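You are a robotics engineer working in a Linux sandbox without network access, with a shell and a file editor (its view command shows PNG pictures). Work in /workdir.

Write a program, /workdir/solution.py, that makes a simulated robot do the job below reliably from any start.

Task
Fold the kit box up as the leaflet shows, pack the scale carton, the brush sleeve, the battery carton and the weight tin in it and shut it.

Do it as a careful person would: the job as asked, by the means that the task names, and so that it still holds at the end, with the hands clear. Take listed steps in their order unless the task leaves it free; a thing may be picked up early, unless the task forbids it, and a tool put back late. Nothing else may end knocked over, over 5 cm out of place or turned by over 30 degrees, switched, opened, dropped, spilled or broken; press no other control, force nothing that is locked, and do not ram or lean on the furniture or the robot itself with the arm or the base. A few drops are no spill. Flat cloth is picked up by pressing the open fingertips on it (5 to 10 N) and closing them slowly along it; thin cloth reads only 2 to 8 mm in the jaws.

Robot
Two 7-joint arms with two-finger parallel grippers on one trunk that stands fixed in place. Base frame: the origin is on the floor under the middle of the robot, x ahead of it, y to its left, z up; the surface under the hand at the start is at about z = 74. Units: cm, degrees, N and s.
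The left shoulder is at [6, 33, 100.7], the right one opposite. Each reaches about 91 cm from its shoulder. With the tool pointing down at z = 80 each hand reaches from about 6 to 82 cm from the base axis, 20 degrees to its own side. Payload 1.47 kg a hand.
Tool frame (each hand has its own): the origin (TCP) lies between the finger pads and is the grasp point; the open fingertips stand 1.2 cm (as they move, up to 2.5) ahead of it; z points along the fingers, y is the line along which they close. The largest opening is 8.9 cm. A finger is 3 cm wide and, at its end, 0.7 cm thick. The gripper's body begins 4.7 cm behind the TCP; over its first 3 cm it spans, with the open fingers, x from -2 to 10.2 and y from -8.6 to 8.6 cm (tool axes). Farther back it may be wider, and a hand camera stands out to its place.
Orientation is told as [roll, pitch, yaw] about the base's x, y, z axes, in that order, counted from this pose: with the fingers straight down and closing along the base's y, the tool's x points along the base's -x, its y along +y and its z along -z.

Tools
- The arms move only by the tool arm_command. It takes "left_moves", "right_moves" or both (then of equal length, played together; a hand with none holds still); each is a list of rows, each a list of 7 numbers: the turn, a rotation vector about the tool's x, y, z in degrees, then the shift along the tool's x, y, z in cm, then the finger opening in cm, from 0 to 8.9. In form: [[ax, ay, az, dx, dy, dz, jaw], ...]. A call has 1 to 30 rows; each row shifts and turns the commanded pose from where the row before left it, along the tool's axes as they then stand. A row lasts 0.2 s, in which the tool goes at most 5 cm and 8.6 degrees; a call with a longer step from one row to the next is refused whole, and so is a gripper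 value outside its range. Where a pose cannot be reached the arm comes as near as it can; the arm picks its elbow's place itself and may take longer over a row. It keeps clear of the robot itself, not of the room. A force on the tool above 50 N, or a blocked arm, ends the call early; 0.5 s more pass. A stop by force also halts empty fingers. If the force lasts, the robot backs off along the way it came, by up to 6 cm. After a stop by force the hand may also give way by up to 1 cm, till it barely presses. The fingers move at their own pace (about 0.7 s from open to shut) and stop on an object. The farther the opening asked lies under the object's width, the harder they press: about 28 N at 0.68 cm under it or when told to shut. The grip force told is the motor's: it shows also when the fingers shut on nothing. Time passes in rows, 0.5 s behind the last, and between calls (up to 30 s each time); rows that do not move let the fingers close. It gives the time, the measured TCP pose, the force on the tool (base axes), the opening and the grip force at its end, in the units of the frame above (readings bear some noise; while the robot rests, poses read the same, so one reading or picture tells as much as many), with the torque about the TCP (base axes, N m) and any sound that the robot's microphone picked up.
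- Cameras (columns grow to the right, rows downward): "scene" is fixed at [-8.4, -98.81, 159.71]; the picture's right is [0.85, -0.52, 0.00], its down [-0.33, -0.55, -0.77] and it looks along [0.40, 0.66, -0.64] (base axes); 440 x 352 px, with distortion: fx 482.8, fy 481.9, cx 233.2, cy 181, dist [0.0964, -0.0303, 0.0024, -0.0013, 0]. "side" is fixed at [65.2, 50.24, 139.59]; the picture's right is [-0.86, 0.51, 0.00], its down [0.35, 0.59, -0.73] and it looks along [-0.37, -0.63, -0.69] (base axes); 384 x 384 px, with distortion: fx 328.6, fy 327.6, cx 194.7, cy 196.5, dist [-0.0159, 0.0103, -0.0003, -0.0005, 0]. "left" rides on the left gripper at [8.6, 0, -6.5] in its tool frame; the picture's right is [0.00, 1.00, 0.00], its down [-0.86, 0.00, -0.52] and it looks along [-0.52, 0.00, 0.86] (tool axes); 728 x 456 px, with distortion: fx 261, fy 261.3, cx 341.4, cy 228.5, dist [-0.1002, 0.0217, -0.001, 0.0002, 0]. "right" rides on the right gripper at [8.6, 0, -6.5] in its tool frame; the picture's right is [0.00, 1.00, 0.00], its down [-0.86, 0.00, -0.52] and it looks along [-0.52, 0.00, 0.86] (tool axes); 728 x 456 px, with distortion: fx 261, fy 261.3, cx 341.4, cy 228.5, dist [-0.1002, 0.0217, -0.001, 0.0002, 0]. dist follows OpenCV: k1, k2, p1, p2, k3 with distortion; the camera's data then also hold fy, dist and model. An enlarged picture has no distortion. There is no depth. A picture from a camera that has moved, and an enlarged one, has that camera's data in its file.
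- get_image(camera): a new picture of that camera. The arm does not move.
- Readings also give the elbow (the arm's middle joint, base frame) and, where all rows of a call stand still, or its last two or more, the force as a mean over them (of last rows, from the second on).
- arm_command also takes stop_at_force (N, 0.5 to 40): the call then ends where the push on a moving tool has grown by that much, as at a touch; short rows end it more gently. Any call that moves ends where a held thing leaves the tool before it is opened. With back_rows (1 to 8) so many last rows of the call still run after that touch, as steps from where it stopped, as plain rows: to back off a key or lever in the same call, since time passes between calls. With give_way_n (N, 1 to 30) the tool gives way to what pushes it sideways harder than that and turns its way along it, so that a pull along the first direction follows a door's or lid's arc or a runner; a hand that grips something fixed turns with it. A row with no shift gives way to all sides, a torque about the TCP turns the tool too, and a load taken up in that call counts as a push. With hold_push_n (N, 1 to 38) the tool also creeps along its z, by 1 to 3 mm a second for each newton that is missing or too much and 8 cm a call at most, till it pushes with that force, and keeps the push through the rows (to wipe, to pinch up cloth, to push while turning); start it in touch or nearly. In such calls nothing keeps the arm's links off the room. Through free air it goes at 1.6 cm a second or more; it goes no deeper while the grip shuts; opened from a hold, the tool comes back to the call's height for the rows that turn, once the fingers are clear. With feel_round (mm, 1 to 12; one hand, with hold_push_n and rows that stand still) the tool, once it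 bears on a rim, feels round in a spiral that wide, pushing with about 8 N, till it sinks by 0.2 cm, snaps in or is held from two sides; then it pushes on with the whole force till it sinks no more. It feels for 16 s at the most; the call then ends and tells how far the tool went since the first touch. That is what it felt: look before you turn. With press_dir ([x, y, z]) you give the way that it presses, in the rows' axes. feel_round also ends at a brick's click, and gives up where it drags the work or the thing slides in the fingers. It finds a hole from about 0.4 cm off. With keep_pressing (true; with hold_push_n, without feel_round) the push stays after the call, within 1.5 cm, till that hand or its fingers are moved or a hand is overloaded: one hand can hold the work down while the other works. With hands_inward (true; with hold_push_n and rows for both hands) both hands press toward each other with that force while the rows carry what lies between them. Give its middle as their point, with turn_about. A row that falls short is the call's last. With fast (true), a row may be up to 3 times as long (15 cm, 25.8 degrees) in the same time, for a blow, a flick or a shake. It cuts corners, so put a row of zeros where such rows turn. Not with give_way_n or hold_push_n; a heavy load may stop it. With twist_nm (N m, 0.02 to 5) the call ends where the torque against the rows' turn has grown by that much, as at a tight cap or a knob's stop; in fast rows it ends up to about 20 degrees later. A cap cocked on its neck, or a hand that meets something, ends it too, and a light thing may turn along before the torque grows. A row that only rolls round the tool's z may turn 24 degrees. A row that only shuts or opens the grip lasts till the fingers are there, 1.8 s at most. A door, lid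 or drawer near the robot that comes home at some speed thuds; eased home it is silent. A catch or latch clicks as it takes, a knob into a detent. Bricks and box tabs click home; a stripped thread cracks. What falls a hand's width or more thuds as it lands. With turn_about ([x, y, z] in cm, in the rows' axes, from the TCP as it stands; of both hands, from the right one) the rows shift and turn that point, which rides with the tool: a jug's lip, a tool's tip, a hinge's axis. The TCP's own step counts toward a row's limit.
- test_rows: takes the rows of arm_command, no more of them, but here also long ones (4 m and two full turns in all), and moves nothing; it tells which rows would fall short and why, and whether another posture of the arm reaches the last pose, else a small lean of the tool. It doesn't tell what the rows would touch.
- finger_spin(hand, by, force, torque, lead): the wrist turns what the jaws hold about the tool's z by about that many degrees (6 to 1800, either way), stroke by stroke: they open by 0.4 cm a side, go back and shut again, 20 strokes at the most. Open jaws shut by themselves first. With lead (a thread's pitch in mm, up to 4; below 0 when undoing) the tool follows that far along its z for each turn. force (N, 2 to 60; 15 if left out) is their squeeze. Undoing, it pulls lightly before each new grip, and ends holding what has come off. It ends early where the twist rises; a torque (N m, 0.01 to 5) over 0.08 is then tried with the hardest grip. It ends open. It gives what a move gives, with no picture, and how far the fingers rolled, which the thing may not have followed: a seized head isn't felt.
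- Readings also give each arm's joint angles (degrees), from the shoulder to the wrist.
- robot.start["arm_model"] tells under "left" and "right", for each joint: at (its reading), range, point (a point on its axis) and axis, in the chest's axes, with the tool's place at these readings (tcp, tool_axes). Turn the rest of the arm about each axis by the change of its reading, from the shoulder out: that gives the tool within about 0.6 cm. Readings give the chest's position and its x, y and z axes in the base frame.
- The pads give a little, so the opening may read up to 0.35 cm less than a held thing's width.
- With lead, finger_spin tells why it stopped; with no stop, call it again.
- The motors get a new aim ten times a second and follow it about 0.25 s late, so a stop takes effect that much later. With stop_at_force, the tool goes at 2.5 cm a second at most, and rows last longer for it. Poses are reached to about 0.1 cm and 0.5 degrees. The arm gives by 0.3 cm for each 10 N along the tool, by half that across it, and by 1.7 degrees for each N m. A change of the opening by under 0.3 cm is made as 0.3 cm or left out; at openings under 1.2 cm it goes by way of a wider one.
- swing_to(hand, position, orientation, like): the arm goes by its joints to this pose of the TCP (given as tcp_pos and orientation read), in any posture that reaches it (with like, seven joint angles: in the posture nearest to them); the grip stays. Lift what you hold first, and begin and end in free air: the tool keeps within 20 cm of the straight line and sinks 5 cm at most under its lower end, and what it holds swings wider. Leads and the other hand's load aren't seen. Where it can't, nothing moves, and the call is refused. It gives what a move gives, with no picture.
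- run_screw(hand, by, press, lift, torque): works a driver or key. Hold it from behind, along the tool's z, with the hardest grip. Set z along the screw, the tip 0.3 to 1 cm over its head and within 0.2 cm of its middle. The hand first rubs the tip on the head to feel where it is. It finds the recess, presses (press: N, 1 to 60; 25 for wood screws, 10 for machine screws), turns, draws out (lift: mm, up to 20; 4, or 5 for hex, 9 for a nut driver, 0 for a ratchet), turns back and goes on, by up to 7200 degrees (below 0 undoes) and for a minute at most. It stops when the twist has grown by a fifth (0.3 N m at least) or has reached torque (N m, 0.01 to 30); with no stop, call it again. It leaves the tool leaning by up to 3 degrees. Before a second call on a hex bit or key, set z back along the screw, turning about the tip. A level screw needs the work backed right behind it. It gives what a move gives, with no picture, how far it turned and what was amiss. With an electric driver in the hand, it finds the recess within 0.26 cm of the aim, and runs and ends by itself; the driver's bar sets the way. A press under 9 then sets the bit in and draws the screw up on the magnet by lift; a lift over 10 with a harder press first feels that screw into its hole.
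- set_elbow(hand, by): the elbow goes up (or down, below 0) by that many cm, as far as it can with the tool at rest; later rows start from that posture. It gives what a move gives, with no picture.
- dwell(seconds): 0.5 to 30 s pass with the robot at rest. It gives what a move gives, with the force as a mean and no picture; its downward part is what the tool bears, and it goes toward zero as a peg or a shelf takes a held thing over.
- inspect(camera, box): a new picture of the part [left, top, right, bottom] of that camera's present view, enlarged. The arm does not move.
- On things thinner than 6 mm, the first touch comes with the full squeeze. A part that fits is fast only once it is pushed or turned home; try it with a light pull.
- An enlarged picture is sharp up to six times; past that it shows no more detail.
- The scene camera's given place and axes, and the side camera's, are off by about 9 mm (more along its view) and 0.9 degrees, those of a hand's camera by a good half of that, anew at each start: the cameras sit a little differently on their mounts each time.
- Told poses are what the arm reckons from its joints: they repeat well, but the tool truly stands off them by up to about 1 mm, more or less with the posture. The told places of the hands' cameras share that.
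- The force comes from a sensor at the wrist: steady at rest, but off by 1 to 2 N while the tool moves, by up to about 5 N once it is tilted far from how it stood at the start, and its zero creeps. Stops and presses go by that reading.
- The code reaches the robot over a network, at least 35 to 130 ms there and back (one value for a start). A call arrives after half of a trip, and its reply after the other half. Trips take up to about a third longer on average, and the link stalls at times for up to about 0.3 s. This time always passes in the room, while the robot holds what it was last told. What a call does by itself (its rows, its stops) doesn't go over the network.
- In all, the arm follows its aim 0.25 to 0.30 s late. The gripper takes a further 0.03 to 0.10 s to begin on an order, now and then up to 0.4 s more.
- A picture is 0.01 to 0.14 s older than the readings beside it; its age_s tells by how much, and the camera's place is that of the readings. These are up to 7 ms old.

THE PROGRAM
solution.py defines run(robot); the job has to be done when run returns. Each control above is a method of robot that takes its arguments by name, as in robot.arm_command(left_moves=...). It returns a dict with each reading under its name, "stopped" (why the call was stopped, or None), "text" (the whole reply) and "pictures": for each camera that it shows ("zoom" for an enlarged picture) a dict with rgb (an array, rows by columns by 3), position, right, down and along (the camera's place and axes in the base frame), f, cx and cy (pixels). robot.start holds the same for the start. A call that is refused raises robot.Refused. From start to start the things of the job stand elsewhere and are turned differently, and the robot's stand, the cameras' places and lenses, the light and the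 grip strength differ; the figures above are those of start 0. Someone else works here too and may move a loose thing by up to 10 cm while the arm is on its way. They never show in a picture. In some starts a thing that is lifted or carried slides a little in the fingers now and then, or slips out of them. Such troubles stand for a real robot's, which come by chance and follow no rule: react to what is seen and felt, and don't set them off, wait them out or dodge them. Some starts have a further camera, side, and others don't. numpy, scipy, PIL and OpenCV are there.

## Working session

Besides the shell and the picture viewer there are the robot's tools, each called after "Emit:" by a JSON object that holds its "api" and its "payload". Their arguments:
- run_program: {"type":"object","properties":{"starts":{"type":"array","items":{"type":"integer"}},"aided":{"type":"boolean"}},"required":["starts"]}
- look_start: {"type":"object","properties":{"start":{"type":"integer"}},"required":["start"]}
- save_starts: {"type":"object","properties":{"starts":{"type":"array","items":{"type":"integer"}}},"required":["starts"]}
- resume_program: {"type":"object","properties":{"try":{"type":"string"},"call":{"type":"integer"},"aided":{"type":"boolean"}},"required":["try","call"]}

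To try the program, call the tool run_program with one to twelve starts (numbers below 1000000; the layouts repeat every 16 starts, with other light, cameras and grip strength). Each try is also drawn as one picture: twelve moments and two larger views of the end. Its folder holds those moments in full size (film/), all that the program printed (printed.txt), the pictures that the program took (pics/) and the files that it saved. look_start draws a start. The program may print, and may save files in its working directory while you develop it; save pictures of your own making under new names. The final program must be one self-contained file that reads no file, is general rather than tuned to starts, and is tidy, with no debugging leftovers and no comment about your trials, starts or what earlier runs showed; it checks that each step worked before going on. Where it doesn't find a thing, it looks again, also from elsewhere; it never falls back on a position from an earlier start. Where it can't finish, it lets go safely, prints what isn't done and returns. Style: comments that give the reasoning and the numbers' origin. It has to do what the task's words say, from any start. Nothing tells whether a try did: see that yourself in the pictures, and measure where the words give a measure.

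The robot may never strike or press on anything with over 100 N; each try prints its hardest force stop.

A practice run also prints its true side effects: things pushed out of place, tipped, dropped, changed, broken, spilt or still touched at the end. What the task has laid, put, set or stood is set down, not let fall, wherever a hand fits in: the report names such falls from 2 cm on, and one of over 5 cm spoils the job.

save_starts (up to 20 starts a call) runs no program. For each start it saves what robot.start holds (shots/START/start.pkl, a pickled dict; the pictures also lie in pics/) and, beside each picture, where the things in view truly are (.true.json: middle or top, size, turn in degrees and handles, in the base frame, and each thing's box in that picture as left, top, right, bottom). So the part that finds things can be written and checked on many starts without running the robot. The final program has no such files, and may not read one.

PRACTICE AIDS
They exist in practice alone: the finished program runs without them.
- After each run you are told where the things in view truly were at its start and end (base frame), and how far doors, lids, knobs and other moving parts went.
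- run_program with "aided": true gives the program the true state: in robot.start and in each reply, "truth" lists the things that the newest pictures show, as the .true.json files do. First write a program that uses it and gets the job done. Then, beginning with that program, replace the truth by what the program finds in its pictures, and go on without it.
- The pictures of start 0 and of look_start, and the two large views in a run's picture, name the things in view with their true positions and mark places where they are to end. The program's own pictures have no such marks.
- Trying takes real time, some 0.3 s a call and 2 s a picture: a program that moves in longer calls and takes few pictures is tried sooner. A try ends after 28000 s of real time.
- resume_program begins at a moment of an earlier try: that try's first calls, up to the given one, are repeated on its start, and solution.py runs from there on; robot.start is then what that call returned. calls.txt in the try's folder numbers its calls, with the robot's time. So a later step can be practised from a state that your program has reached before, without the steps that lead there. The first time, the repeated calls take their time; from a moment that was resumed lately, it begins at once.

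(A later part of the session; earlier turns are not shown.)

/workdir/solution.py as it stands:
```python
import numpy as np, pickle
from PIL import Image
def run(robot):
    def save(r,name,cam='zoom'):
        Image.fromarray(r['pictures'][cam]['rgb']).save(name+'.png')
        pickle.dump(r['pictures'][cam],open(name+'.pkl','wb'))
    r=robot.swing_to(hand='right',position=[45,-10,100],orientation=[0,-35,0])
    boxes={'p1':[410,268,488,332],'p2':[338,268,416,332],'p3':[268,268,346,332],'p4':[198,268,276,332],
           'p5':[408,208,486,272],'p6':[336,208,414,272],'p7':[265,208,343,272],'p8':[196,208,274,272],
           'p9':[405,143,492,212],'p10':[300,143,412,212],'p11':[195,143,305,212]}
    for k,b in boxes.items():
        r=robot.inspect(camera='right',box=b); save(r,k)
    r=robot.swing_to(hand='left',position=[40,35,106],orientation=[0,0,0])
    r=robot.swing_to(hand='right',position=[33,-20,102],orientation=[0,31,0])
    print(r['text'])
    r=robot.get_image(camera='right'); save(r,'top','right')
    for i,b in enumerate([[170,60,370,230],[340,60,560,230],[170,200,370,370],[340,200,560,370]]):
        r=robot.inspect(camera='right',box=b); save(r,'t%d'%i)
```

View /workdir/v/leaf_a.png

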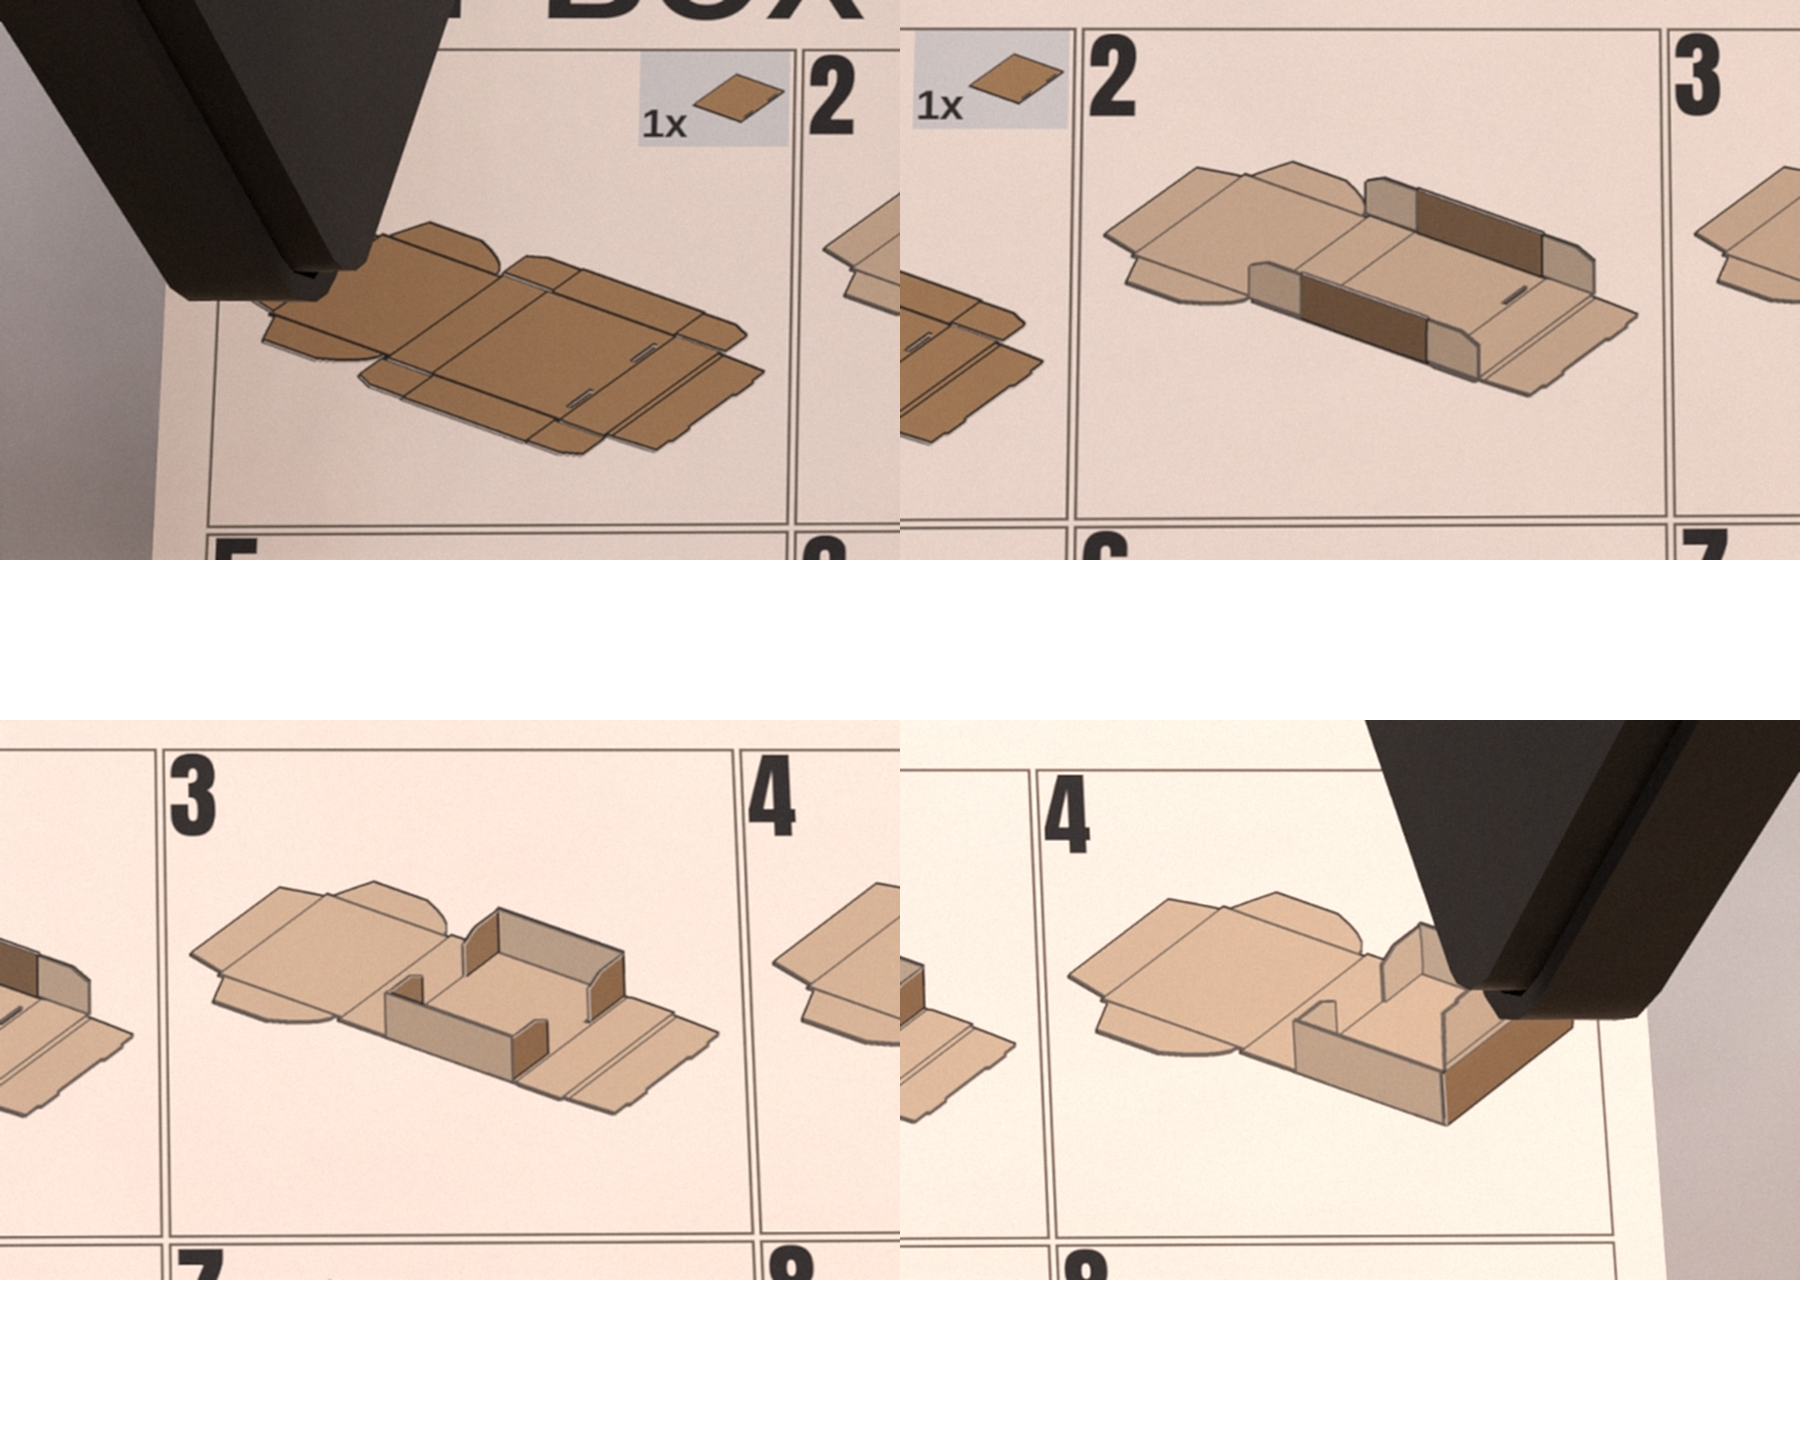

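View /workdir/v/leaf_b.png

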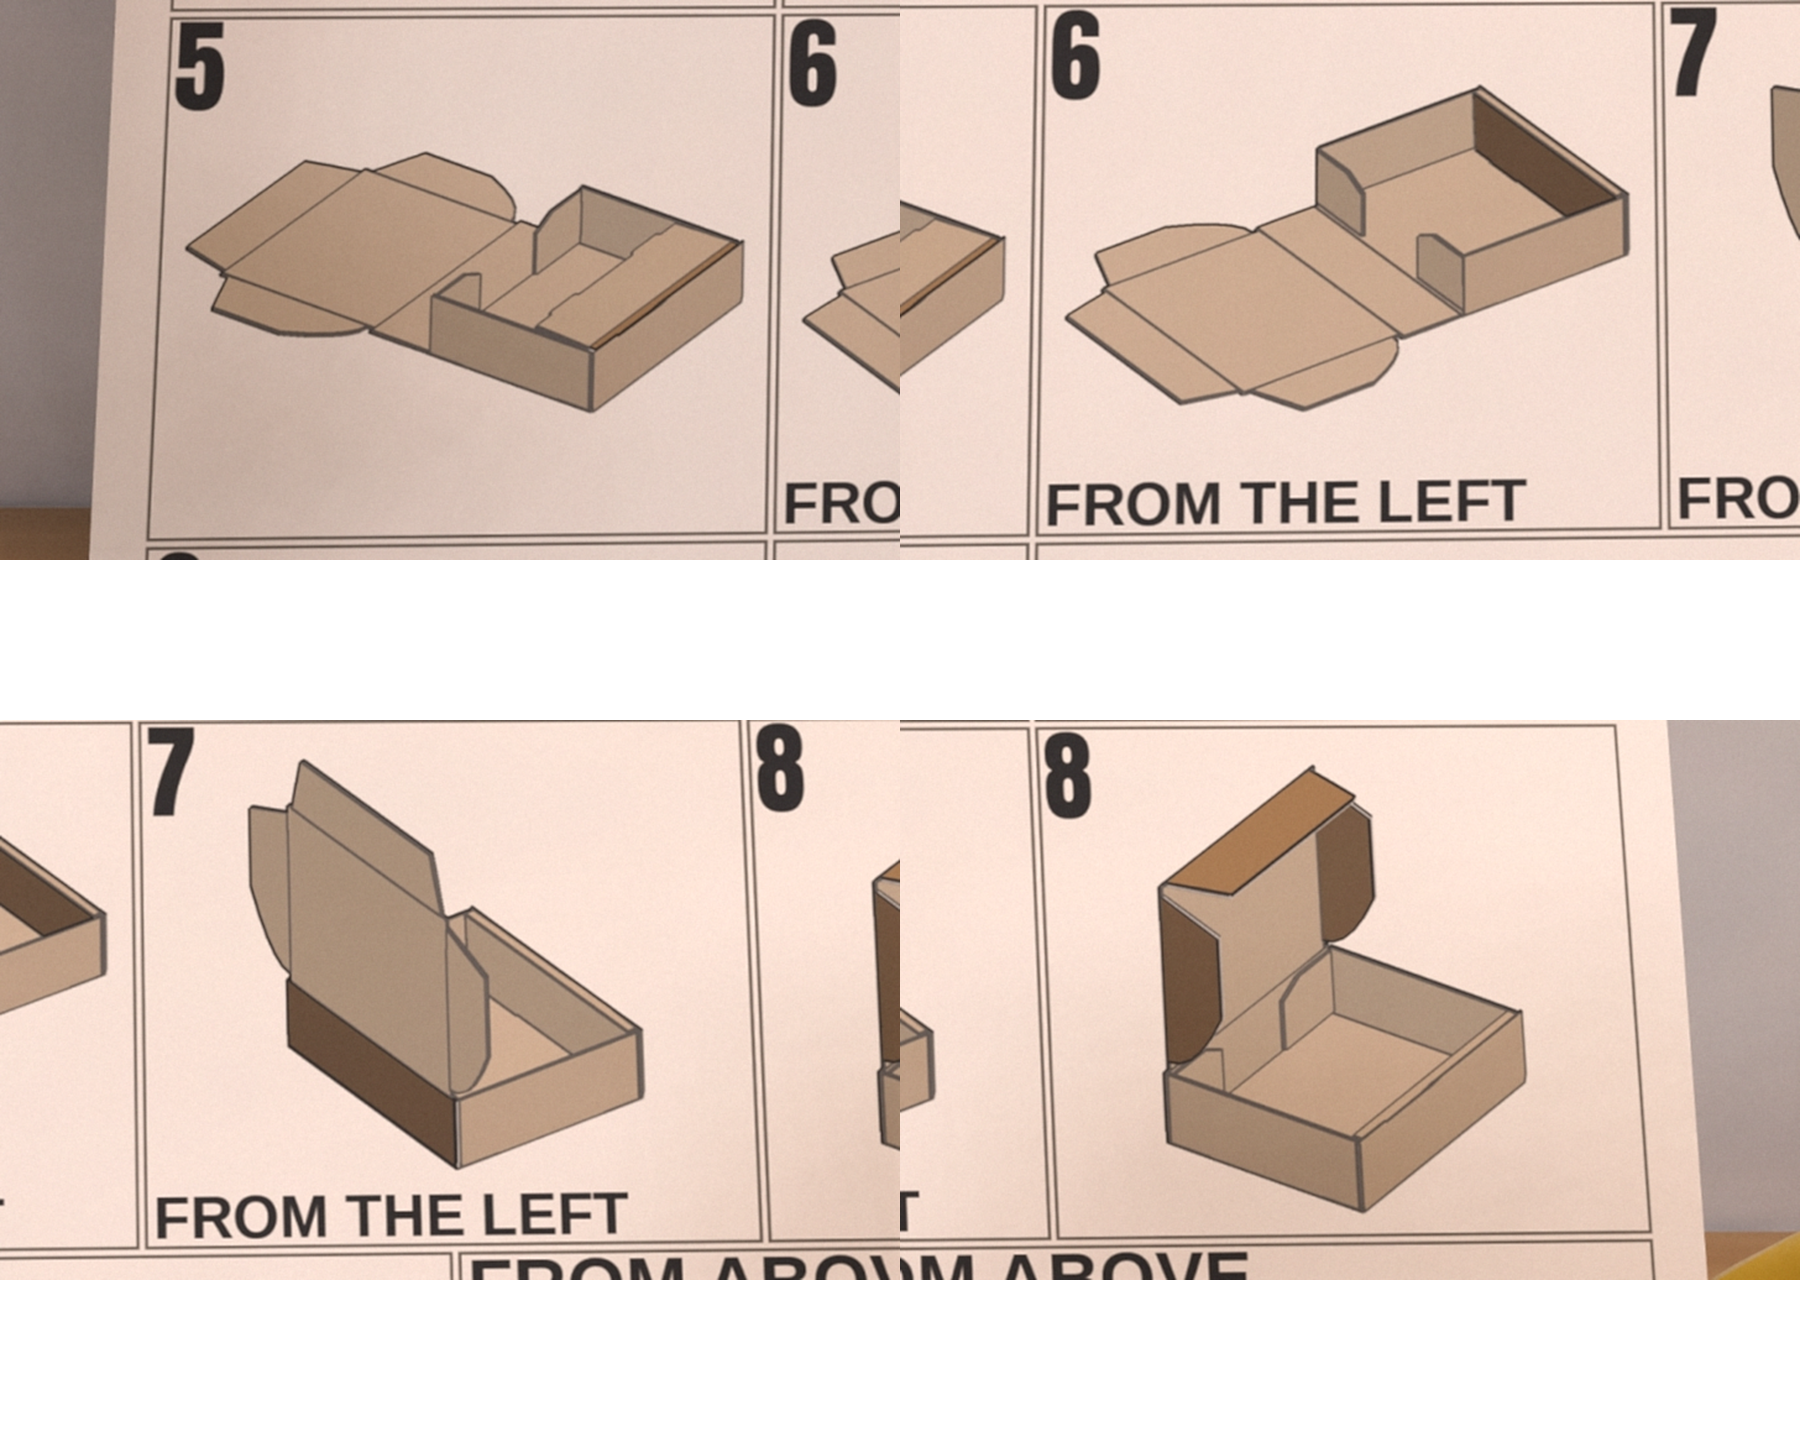

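View /workdir/v/leaf_c.png

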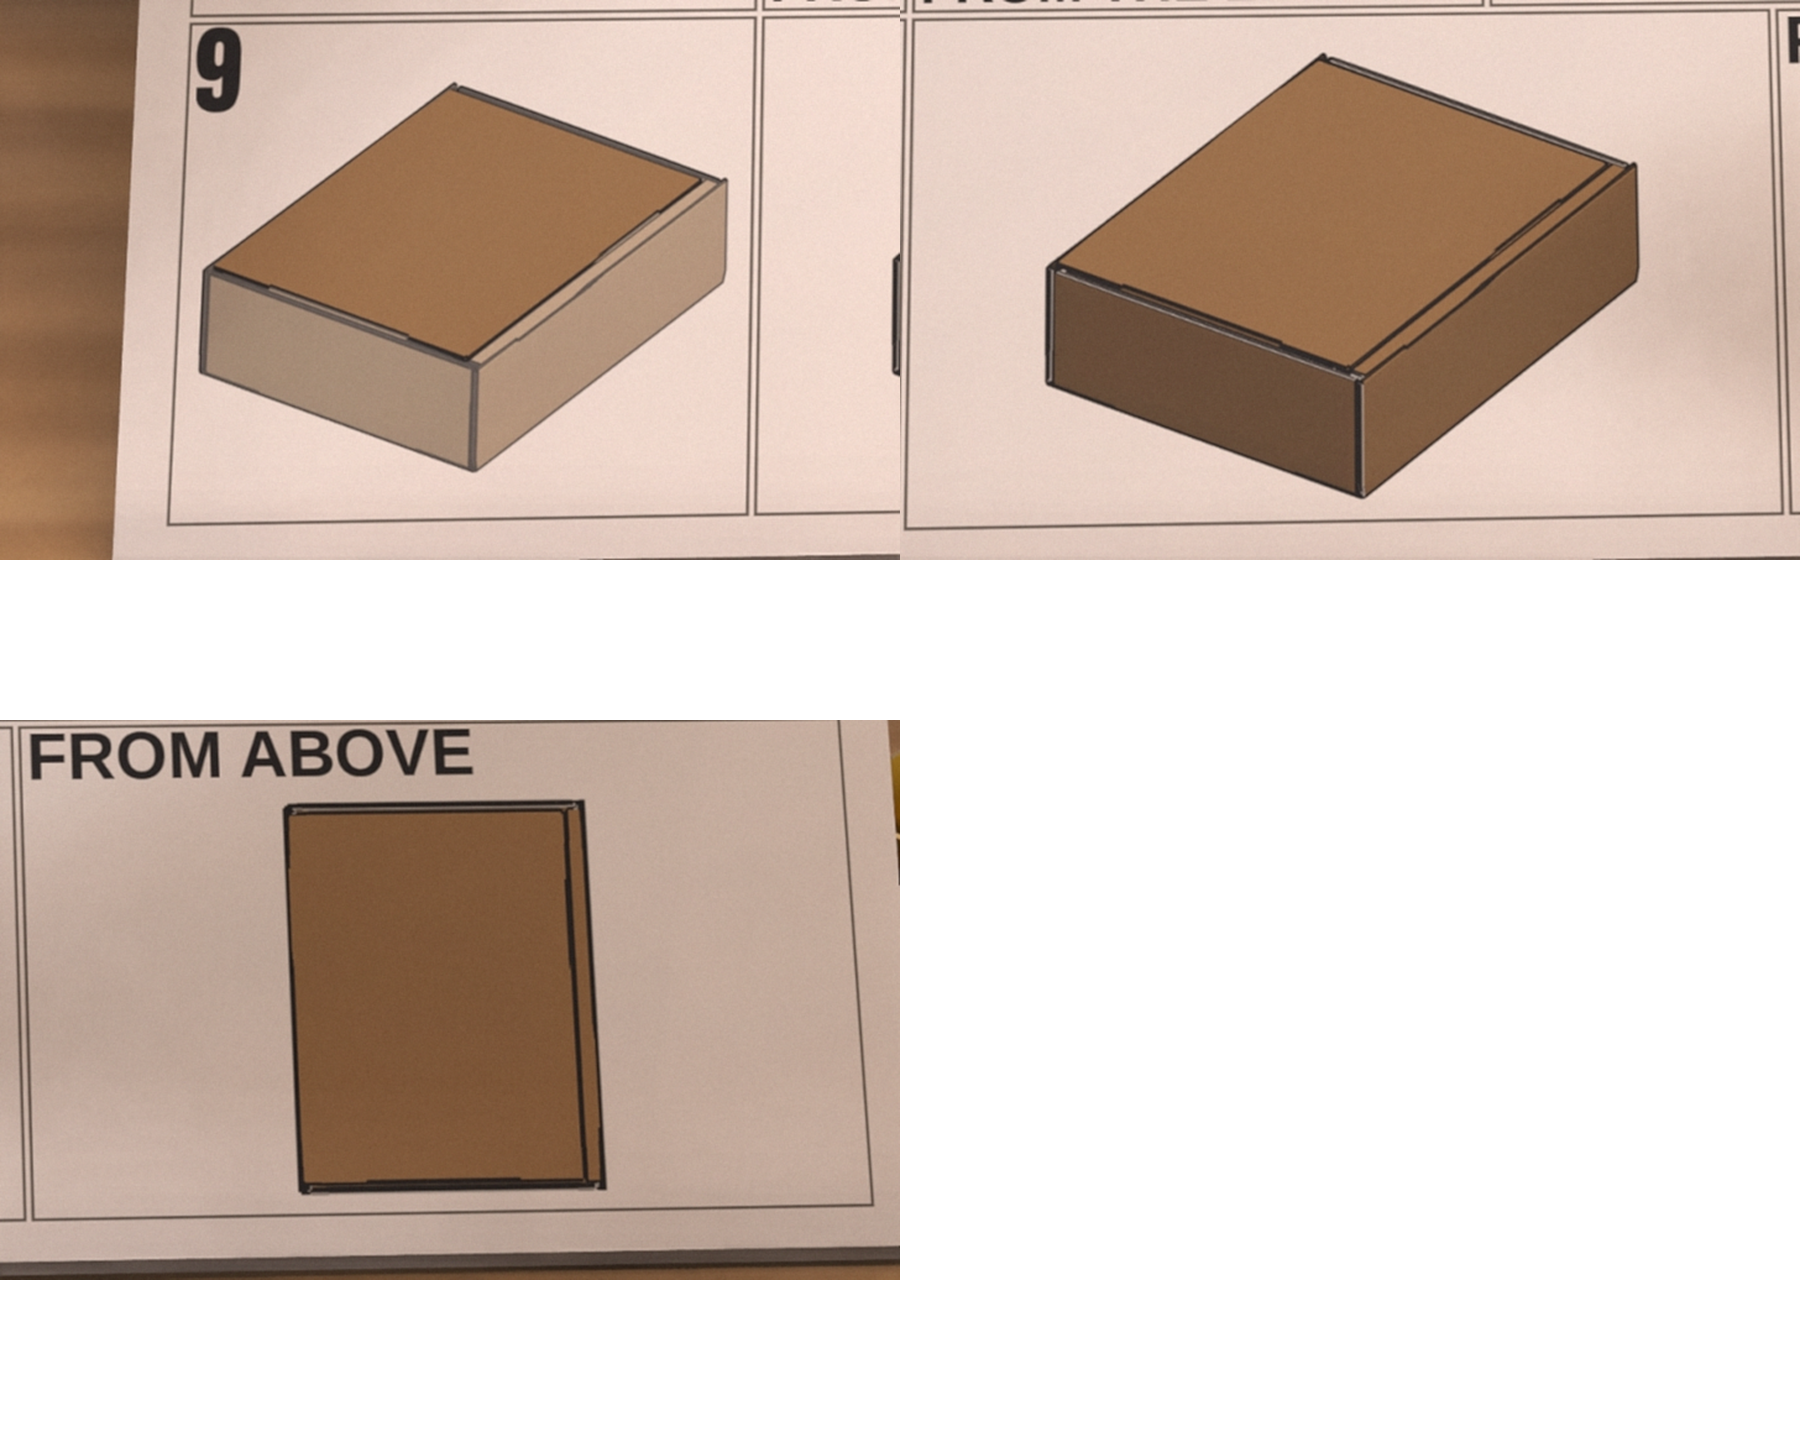

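View /workdir/runs/003_start0/top.png

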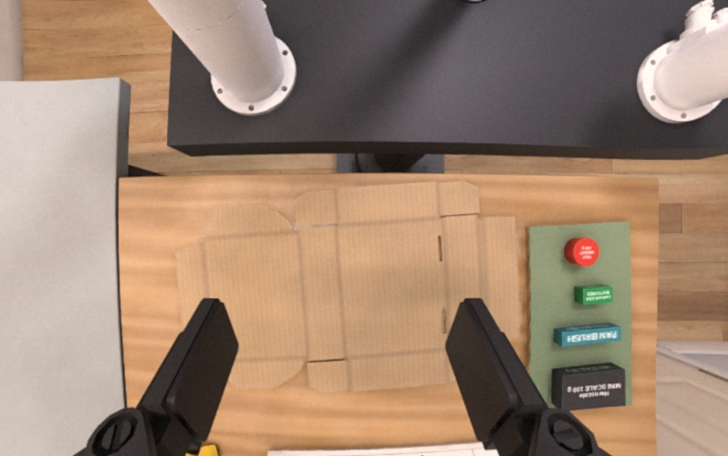

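```bash
cd /workdir; cat > vis.py <<'EOF'
import numpy as np, cv2, pickle, json
from PIL import Image
def project(pic,P):
    P=np.asarray(P,float); d=P-np.asarray(pic['position'])
    z=d@np.asarray(pic['along']); x=d@np.asarray(pic['right'])/z; y=d@np.asarray(pic['down'])/z
    if 'dist' in pic:
        k1,k2,p1,p2,k3=pic['dist']; r2=x*x+y*y; g=1+k1*r2+k2*r2**2+k3*r2**3
        x,y=x*g+2*p1*x*y+p2*(r2+2*x*x), y*g+p1*(r2+2*y*y)+2*p2*x*y
    return np.stack([pic['f']*x+pic['cx'],pic.get('fy',pic['f'])*y+pic['cy']],-1)
def ortho(pic,c,yaw,ur,vr,s,z):
    a=np.radians(yaw); eu=np.array([np.cos(a),np.sin(a),0]); ev=np.array([-np.sin(a),np.cos(a),0])
    u=np.arange(ur[0],ur[1],1/s); v=np.arange(vr[0],vr[1],1/s)
    U,V=np.meshgrid(u,v,indexing='ij')
    P=np.array([c[0],c[1],z])+U[...,None]*eu+V[...,None]*ev
    q=project(pic,P).astype(np.float32)
    return cv2.remap(pic['rgb'],q[...,0],q[...,1],cv2.INTER_CUBIC)
def load(path):
    d=json.load(open(path.replace('.png','.json'))); d['rgb']=np.array(Image.open(path).convert('RGB')); return d
EOF
python3 -c "
from vis import *
S=32
out=None
for i in range(4):
    p=pickle.load(open(f'runs/003_start0/t{i}.pkl','rb'))
    o=ortho(p,[37.5,-12.6],4,(-17,17),(-34,22),S,74.3)
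    out=o if out is None else np.where((out.sum(2,keepdims=True)<200),o,out)
out=np.ascontiguousarray(out)
for u in range(-16,17,2):
    y=int((u+17)*S); cv2.line(out,(0,y),(10,y),(0,0,255)); cv2.putText(out,str(u),(12,y+4),0,0.4,(0,0,255))
for v in range(-34,22,2):
    x=int((v+34)*S); cv2.line(out,(x,0),(x,10),(0,0,255)); cv2.putText(out,str(v),(x-8,22),0,0.4,(0,0,255))
Image.fromarray(out).save('v/ortho.png')
import glob
seen={}
for i in range(16):
  for f in glob.glob(f'shots/{i}/pics/*.true.json'):
    T={t['name']:t for t in json.load(open(f))['things']}
    if 'kit box' not in T: continue
    c=np.array(T['kit box']['centre']); a=np.radians(T['kit box']['yaw']+180)
    R=np.array([[np.cos(a),np.sin(a),0],[-np.sin(a),np.cos(a),0],[0,0,1]])
    for n,t in T.items():
        if 'pivot' in t: seen.setdefault(n,[]).append(np.r_[R@(np.array(t['centre'])-c),R@(np.array(t['pivot'])-c),R@t['axis'],t['shut_open'], R@(np.array(t.get('handles',[c])[0])-c)])
np.set_printoptions(precision=2,suppress=True,linewidth=200)
for n,v in seen.items(): print(n.ljust(26),len(v),np.mean(v,0))
"
```

```text
kit box left side          60 [12.34  0.04  0.    9.66  0.03  0.    0.   -1.    0.   90.    0.    0.    0.    0.  ]
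kit box left back ear      48 [ 12.33 -10.22   0.    12.4   -7.27   0.    -1.    -0.     0.    90.     0.    11.28 -12.49   0.  ]
kit box back wall          64 [  0.02 -10.3    0.     0.02  -7.63  -0.01  -1.    -0.     0.    90.     0.     0.     0.     0.  ]
kit box left front ear     40 [12.28 10.29  0.   12.37  7.37  0.    1.    0.    0.   90.    0.   11.24 12.57  0.  ]
kit box front wall         56 [ 0.   10.34 -0.01 -0.01  7.69  0.    1.    0.    0.   90.    0.    0.    0.    0.  ]
kit box wall top           56 [-0.01 13.35 -0.01  0.   12.98 -0.01  1.    0.    0.   90.    0.    0.    0.    0.  ]
kit box right side         52 [-12.32  -0.02   0.    -9.64  -0.01   0.    -0.     1.     0.    90.     0.     0.     0.     0.  ]
kit box left lid wing      20 [ 11.28 -20.41   0.     9.25 -20.09   0.     0.    -1.     0.    90.     0.    12.96 -21.66   0.  ]
kit box right back ear     40 [-12.26 -10.24   0.   -12.35  -7.31   0.    -1.    -0.     0.    90.     0.   -11.84 -12.52   0.  ]
kit box right front ear    40 [-12.29  10.27   0.   -12.37   7.34   0.     1.     0.     0.    90.     0.   -11.87  12.52   0.  ]
kit box right lid wing     8 [-11.1  -20.47   0.    -9.07 -20.13   0.    -0.     1.     0.    90.     0.   -12.76 -21.74   0.  ]
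kit box lid                32 [  0.11 -20.11   0.     0.07 -12.93   0.    -1.    -0.     0.    90.     0.     0.     0.     0.  ]
kit box inner wall         44 [ 0.01 16.27 -0.01 -0.01 13.67 -0.01  1.   -0.    0.   90.    0.    0.   18.11 -0.01]
kit box lid flap           4 [  0.13 -29.44   0.     0.18 -27.16   0.    -1.    -0.     0.    90.     0.     0.17 -30.87   0.  ]
```

View /workdir/v/ortho.png

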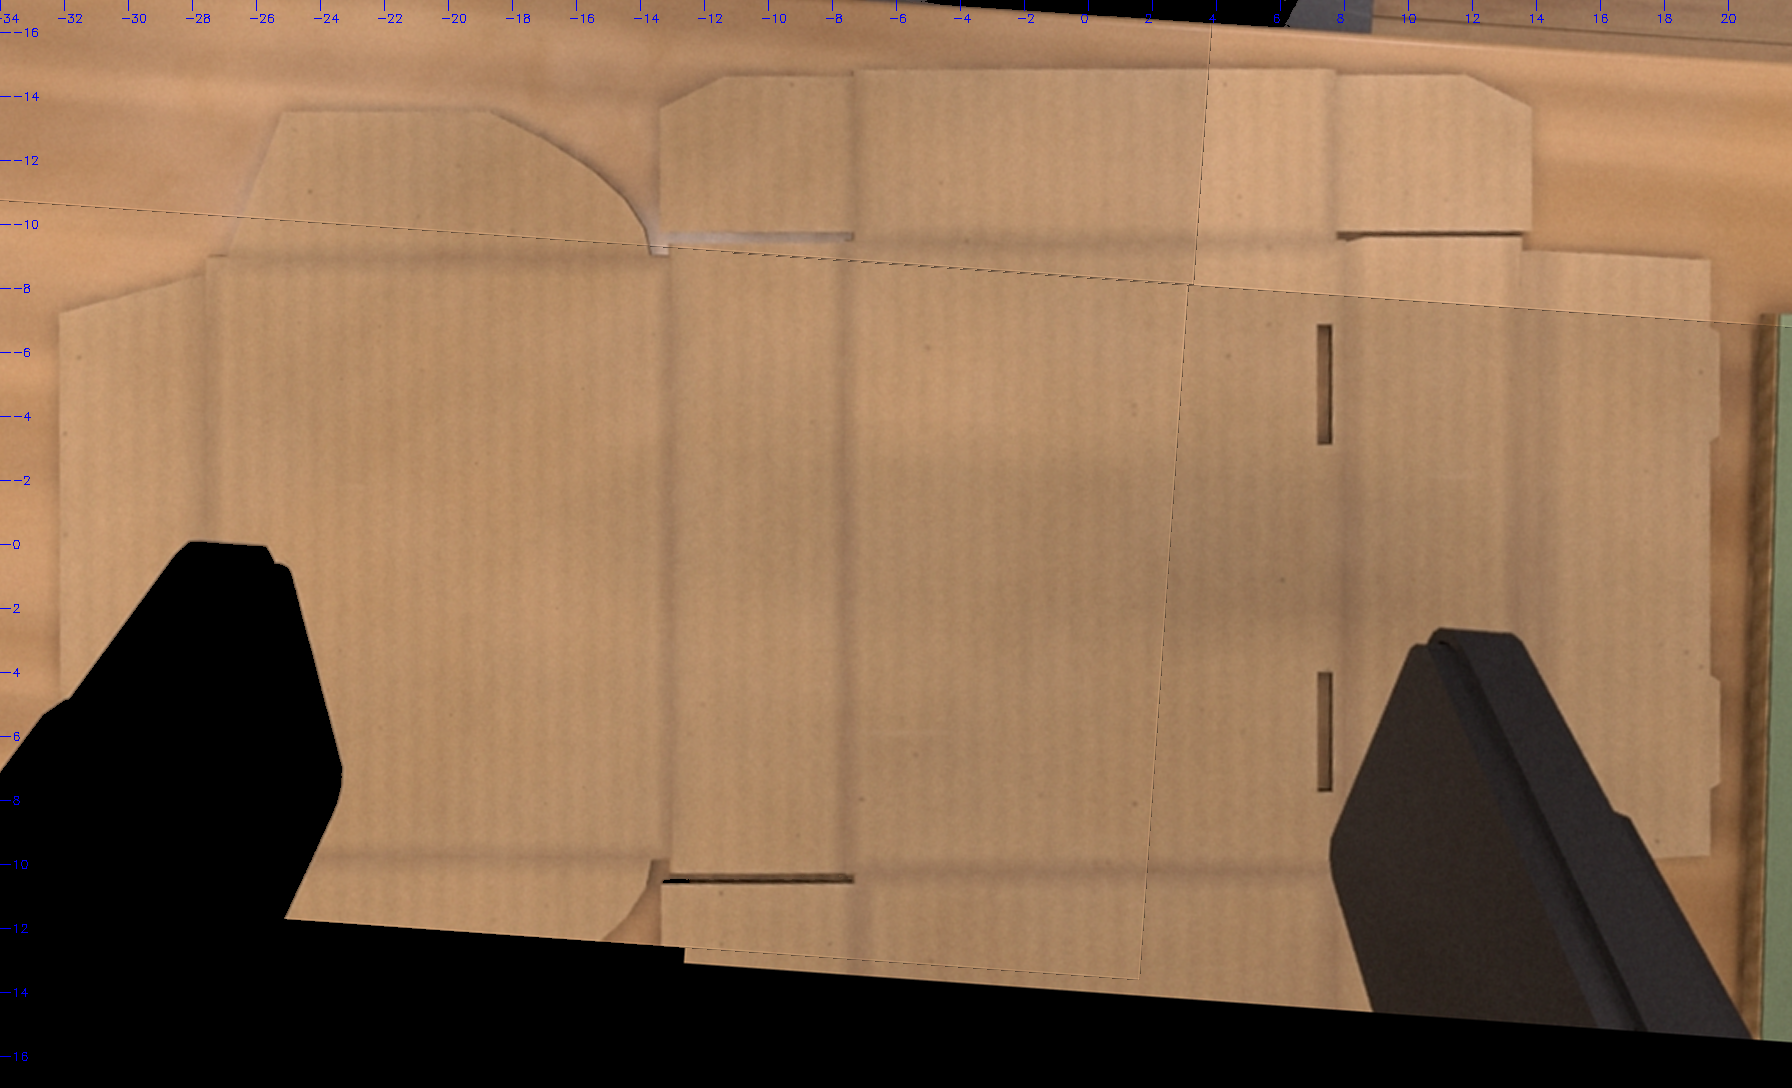

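```bash
cd /workdir; mkdir -p exp
cat > lib.py <<'EOF'
import numpy as np, pickle, cv2
from PIL import Image
from scipy.spatial.transform import Rotation as Rot
np.set_printoptions(precision=2,suppress=True,linewidth=200)
R0=np.diag([-1.,1.,-1.])
def A(*a): return np.array(a,float)
def unit(v): v=np.asarray(v,float); return v/np.linalg.norm(v)
def rot(axis,deg): return Rot.from_rotvec(unit(axis)*np.radians(deg)).as_matrix()
def rpy2R(o): return Rot.from_euler('xyz',o,degrees=True).as_matrix()@R0
def R2rpy(R): return Rot.from_matrix(R@R0).as_euler('xyz',degrees=True)
def frame(z,x):
    z=unit(z); x=np.asarray(x,float); x=unit(x-z*(x@z)); return np.stack([x,np.cross(z,x),z],1)
def tipz(w):
    s=(w/2+2.6-3.5)/5.5
    return 5.9098+5.5*np.sqrt(1-s*s)+6.1-15.0
class Bot:
    def __init__(s,robot):
        s.r=robot; s.last=robot.start; s.truth={}; s.cmd={}; s.jaw={}
        s.note(robot.start)
        for h in('left','right'): s.sync(h); s.jaw[h]=min(8.9,s.last[h+'_grip_width']+0.02)
    def note(s,r):
        if 'left_tcp_pos' in r: s.last=r
        for t in r.get('truth') or []: s.truth[t['name']]=t
        return r
    def pose(s,h): return A(*s.last[h+'_tcp_pos']),rpy2R(s.last[h+'_orientation'])
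    def sync(s,h): s.cmd[h]=s.pose(h)
    def F(s,h): return A(*s.last[h+'_force'])
    def rows(s,paths,step=4.0,turn=8.0):
        """paths: hand -> list of (p,R,jaw); same length"""
        n=len(next(iter(paths.values()))); out={h:[] for h in paths}; cur={h:s.cmd[h]+(s.jaw[h],) for h in paths}; ends={h:[] for h in paths}
        for i in range(n):
            k=1
            for h in paths:
                p,R,j=paths[h][i]; k=max(k,int(np.ceil(np.linalg.norm(p-cur[h][0])/step-1e-6)),int(np.ceil(np.degrees(Rot.from_matrix(cur[h][1].T@R).magnitude())/turn-1e-6)))
            for h in paths:
                p,R,j=paths[h][i]; p0,Ra,j0=cur[h]; rv=Rot.from_matrix(Ra.T@R).as_rotvec()/k; Rc=Ra
                if j is None: j=j0
                for m in range(k):
                    out[h].append([float(x) for x in (*np.degrees(rv),*(Rc.T@(p-p0)/k),j)]); Rc=Rc@Rot.from_rotvec(rv).as_matrix()
                    ends[h].append((p0+(p-p0)*(m+1)/k,Rc,j))
                cur[h]=(p,R,j)
        return out,ends
    def go(s,paths,step=4.0,turn=8.0,**kw):
        out,ends=s.rows(paths,step,turn); n=len(next(iter(out.values())))
        for a in range(0,n,30):
            r=s.note(s.r.arm_command(**{h+'_moves':out[h][a:a+30] for h in out},**kw))
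            for h in out:
                e=ends[h][min(a+30,n)-1]; s.cmd[h]=e[:2]; s.jaw[h]=e[2]
                if r['stopped'] or 'hold_push_n' in kw: s.sync(h)
            if r['stopped']: break
        return r
    def move(s,h,p=None,R=None,j=None,**kw):
        return s.go({h:[(s.cmd[h][0] if p is None else A(*p),s.cmd[h][1] if R is None else R,j)]},**kw)
    def swing(s,h,p,R,**kw):
        r=s.note(s.r.swing_to(hand=h,position=[float(x) for x in p],orientation=[float(x) for x in R2rpy(R)],**kw)); s.cmd[h]=(A(*p),R); return r
    def pic(s,cam,name=None,box=None):
        r=s.note(s.r.inspect(camera=cam,box=box) if box else s.r.get_image(camera=cam)); p=r['pictures']['zoom' if box else cam]
        if name: Image.fromarray(p['rgb']).save(name+'.png'); pickle.dump(p,open(name+'.pkl','wb'))
        return p
    def boxframe(s):
        t=s.truth['kit box']; return A(t['centre'][0],t['centre'][1],74.0),rot([0,0,1],t['yaw']+180)
    def ang(s):
        t=s.truth['kit box']
        return f"box {t['centre']} {t['yaw']} tilt {t['tilt']} | "+' '.join(f"{''.join(w[0] for w in n.split()[2:]) if n!='kit box lid' else 'lid'}={t['now']:.0f}" for n,t in sorted(s.truth.items()) if 'now' in t and abs(t['now'])>0.4)
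    def show(s,h,tag=''):
        l=s.last; print(f"{tag} t={l['time']} {h} p={l[h+'_tcp_pos']} o={l[h+'_orientation']} F={l[h+'_force']} w={l[h+'_grip_width']}",('STOP:'+str(l['stopped'])[:90]) if l['stopped'] else '')
EOF
cat > mk.sh <<'EOF'
#!/bin/sh
cat /workdir/lib.py "$@" > /workdir/solution.py
EOF
chmod +x mk.sh
cat > exp/e1.py <<'EOF'
def run(robot):
    b=Bot(robot)
    r=b.move('left',[40,20,104],rot([1,1,0],20)@R0,0.0); b.show('left','want 40 20 104'); print(R2rpy(rot([1,1,0],20)@R0)); print(list(r.keys()),list(r.get('pictures',{})), [t['name'] for t in r.get('truth',[])])
    r=b.move('left',[40,20,104],R0); b.show('left','want 40 20 104')
    # right camera looks at the left hand from the -y side and the left hand is turned
    Rr=frame([0,0.86,-0.52],[0,-0.52,-0.86])
    Rr=frame([0,0.86,0.0],[0,0,1])
    b.swing('right',[40,-8,100],frame([0,1,0.0],[0,0,1]))
    b.move('left',[40,14,92],R0)
    b.pic('right','h0'); 
    b.pic('right','h0z',[230,60,460,300])
    b.move('left',None,rot([0,0,1],90)@R0); b.show('left')
    b.pic('right','h1z',[230,60,460,300])
    b.move('left',j=8.9); b.move('left')
    b.pic('right','h2z',[230,60,460,300])
    b.move('left',j=4.0); b.move('left'); b.show('left')
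    b.pic('right','h3z',[230,60,460,300])
    b.pic('scene','s')
EOF
./mk.sh exp/e1.py
```

```text
(no output)
```

Emit:
{"api": "run_program", "payload": {"starts": [0], "aided": true}}

```text
start 0: the program ran to its end; ended at 14 s after 15 calls; force stops 0; side effects: none; picture: runs/004_start0/film.png
truly, at the start (base frame, cm): kit box middle [37.5, -12.6, 74.1], turned -176.0 degrees; scale carton middle [52.7, 16.9, 75.9], turned -87.0 degrees; kit box inside top [37.5, -12.8, 74.3], turned -176.0 degrees; brush sleeve middle [44.7, 16.5, 75.7], turned -87.0 degrees; battery carton middle [38.6, 17.2, 75.7], turned -87.0 degrees; weight tin middle [32.2, 14.9, 75.8], turned -87.0 degrees; kit box left side middle [49.8, -11.7, 74.1], turned to 0.0 degrees (shut 90.0, open 0.0); goods board middle [42.7, 16.4, 74.4], turned -87.0 degrees; kit box left back ear middle [50.5, -22.0, 74.1], turned to 0.0 degrees (shut 90.0, open 0.0); kit box back wall middle [38.2, -22.9, 74.1], turned to -0.0 degrees (shut 90.0, open 0.0); kit box left front ear middle [49.0, -1.5, 74.1], turned to -0.0 degrees (shut 90.0, open 0.0); kit box front wall middle [36.7, -2.3, 74.1], turned to -0.0 degrees (shut 90.0, open 0.0); kit box wall top middle [36.5, 0.7, 74.1], turned to -0.0 degrees (shut 90.0, open 0.0); leaflet middle [71.8, -10.2, 87.3], turned -88.0 degrees; kit box right side middle [25.2, -13.5, 74.1], turned to 0.0 degrees (shut 90.0, open 0.0); kit box left lid wing middle [50.1, -32.2, 74.1], turned to 0.0 degrees (shut 90.0, open 0.0)
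truly, at the end (base frame, cm): kit box middle [37.5, -12.6, 74.1], turned -176.0 degrees; scale carton middle [52.7, 16.9, 75.9], turned -87.0 degrees; kit box inside top [37.5, -12.8, 74.3], turned -176.0 degrees; brush sleeve middle [44.7, 16.5, 75.7], turned -87.0 degrees; battery carton middle [38.6, 17.2, 75.7], turned -87.0 degrees; weight tin middle [32.2, 14.9, 75.8], turned -87.0 degrees; goods board middle [42.7, 16.4, 74.4], turned -87.0 degrees; kit box inner wall middle [36.3, 3.6, 74.1], turned to -0.0 degrees (shut 90.0, open 0.0); kit box wall top middle [36.5, 0.7, 74.1], turned to -0.0 degrees (shut 90.0, open 0.0); kit box front wall middle [36.7, -2.3, 74.1], turned to -0.0 degrees (shut 90.0, open 0.0); kit box left front ear middle [49.0, -1.5, 74.1], turned to -0.0 degrees (shut 90.0, open 0.0); kit box left side middle [49.8, -11.7, 74.1], turned to 0.0 degrees (shut 90.0, open 0.0); kit box right front ear middle [24.5, -3.2, 74.1], turned to -0.0 degrees (shut 90.0, open 0.0); kit box back wall middle [38.2, -22.9, 74.1], turned to -0.0 degrees (shut 90.0, open 0.0); kit box right side middle [25.2, -13.5, 74.1], turned to 0.0 degrees (shut 90.0, open 0.0); kit box left back ear middle [50.5, -22.0, 74.1], turned to 0.0 degrees (shut 90.0, open 0.0)
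truly, parts that move: kit box left side turns from 90 (shut) to 0 (open) degrees: 0 at the start, 0 to 0 on the way, 0 at the end; kit box left back ear turns from 90 (shut) to 0 (open) degrees: 0 at the start, 0 to 0 on the way, 0 at the end; kit box back wall turns from 90 (shut) to 0 (open) degrees: -0 at the start, -0 to -0 on the way, -0 at the end; kit box left front ear turns from 90 (shut) to 0 (open) degrees: -0 at the start, -0 to -0 on the way, -0 at the end; kit box front wall turns from 90 (shut) to 0 (open) degrees: -0 at the start, -0 to -0 on the way, -0 at the end; kit box wall top turns from 90 (shut) to 0 (open) degrees: -0 at the start, -0 to -0 on the way, -0 at the end; kit box right side turns from 90 (shut) to 0 (open) degrees: 0 at the start, 0 to 0 on the way, 0 at the end; kit box left lid wing turns from 90 (shut) to 0 (open) degrees: 0 at the start, 0 to 0 on the way, 0 at the end
want 40 20 104 t=1.2 left p=[40.05, 19.92, 104.11] o=[14.3, 14.0, 1.7] F=[0.2, 0.1, 0.4] w=0.0 
[14.43 14.    1.78]
['stopped', 'text', 'time', 'left_tcp_pos', 'left_orientation', 'left_force', 'left_wrist_torque', 'left_grip_width', 'left_gripper_force', 'left_joint angles', 'left_elbow', 'right_tcp_pos', 'right_orientation', 'right_force', 'right_wrist_torque', 'right_grip_width', 'right_gripper_force', 'right_joint angles', 'right_elbow', "left joints allow a turn about the tool's z of", 'chest position', 'chest axes', 'truth', 'pictures'] [] ['kit box', 'scale carton', 'kit box inside', 'brush sleeve', 'battery carton', 'weight tin', 'goods board', 'kit box left side', 'kit box left back ear', 'kit box back wall', 'kit box left front ear', 'kit box inner wall', 'kit box front wall', 'kit box wall top', 'leaflet', 'kit box right side']
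want 40 20 104 t=2.4 left p=[40.04, 20.0, 103.96] o=[0.2, 0.1, -0.1] F=[0.1, 0.1, 0.1] w=0.0 
solution.py:74: UserWarning: Gimbal lock detected. Setting third angle to zero since it is not possible to uniquely determine all angles.
  b.swing('right',[40,-8,100],frame([0,1,0.0],[0,0,1]))
 t=9.4 left p=[39.95, 13.96, 92.05] o=[0.2, 0.1, 90.2] F=[0.2, 0.2, 0.3] w=0.0 
 t=14.0 left p=[39.98, 14.01, 92.05] o=[0.2, 0.1, 90.1] F=[0.2, 0.1, 0.3] w=4.04
```

```bash
cd /workdir; cat > mont.py <<'EOF'
import sys,glob
from PIL import Image, ImageDraw
def mont(files,out='v/m.png',cols=2,w=728):
    ims=[Image.open(f).convert('RGB') for f in files]
    ims=[im.resize((w,int(im.size[1]*w/im.size[0])),Image.LANCZOS) for im in ims]
    h=max(i.size[1] for i in ims); rows=(len(ims)+cols-1)//cols
    W=Image.new('RGB',(w*cols,h*rows))
    for k,(im,f) in enumerate(zip(ims,files)):
        ImageDraw.Draw(im).text((3,3),f.split('/')[-1],fill=(255,255,0)); W.paste(im,((k%cols)*w,(k//cols)*h))
    W.save(out)
if __name__=='__main__':
    cols,w=int(sys.argv[1]),int(sys.argv[2]); mont(sys.argv[3:],cols=cols,w=w)
EOF
python3 mont.py 2 728 runs/004_start0/h?z.png
```

```text
(no output)
```

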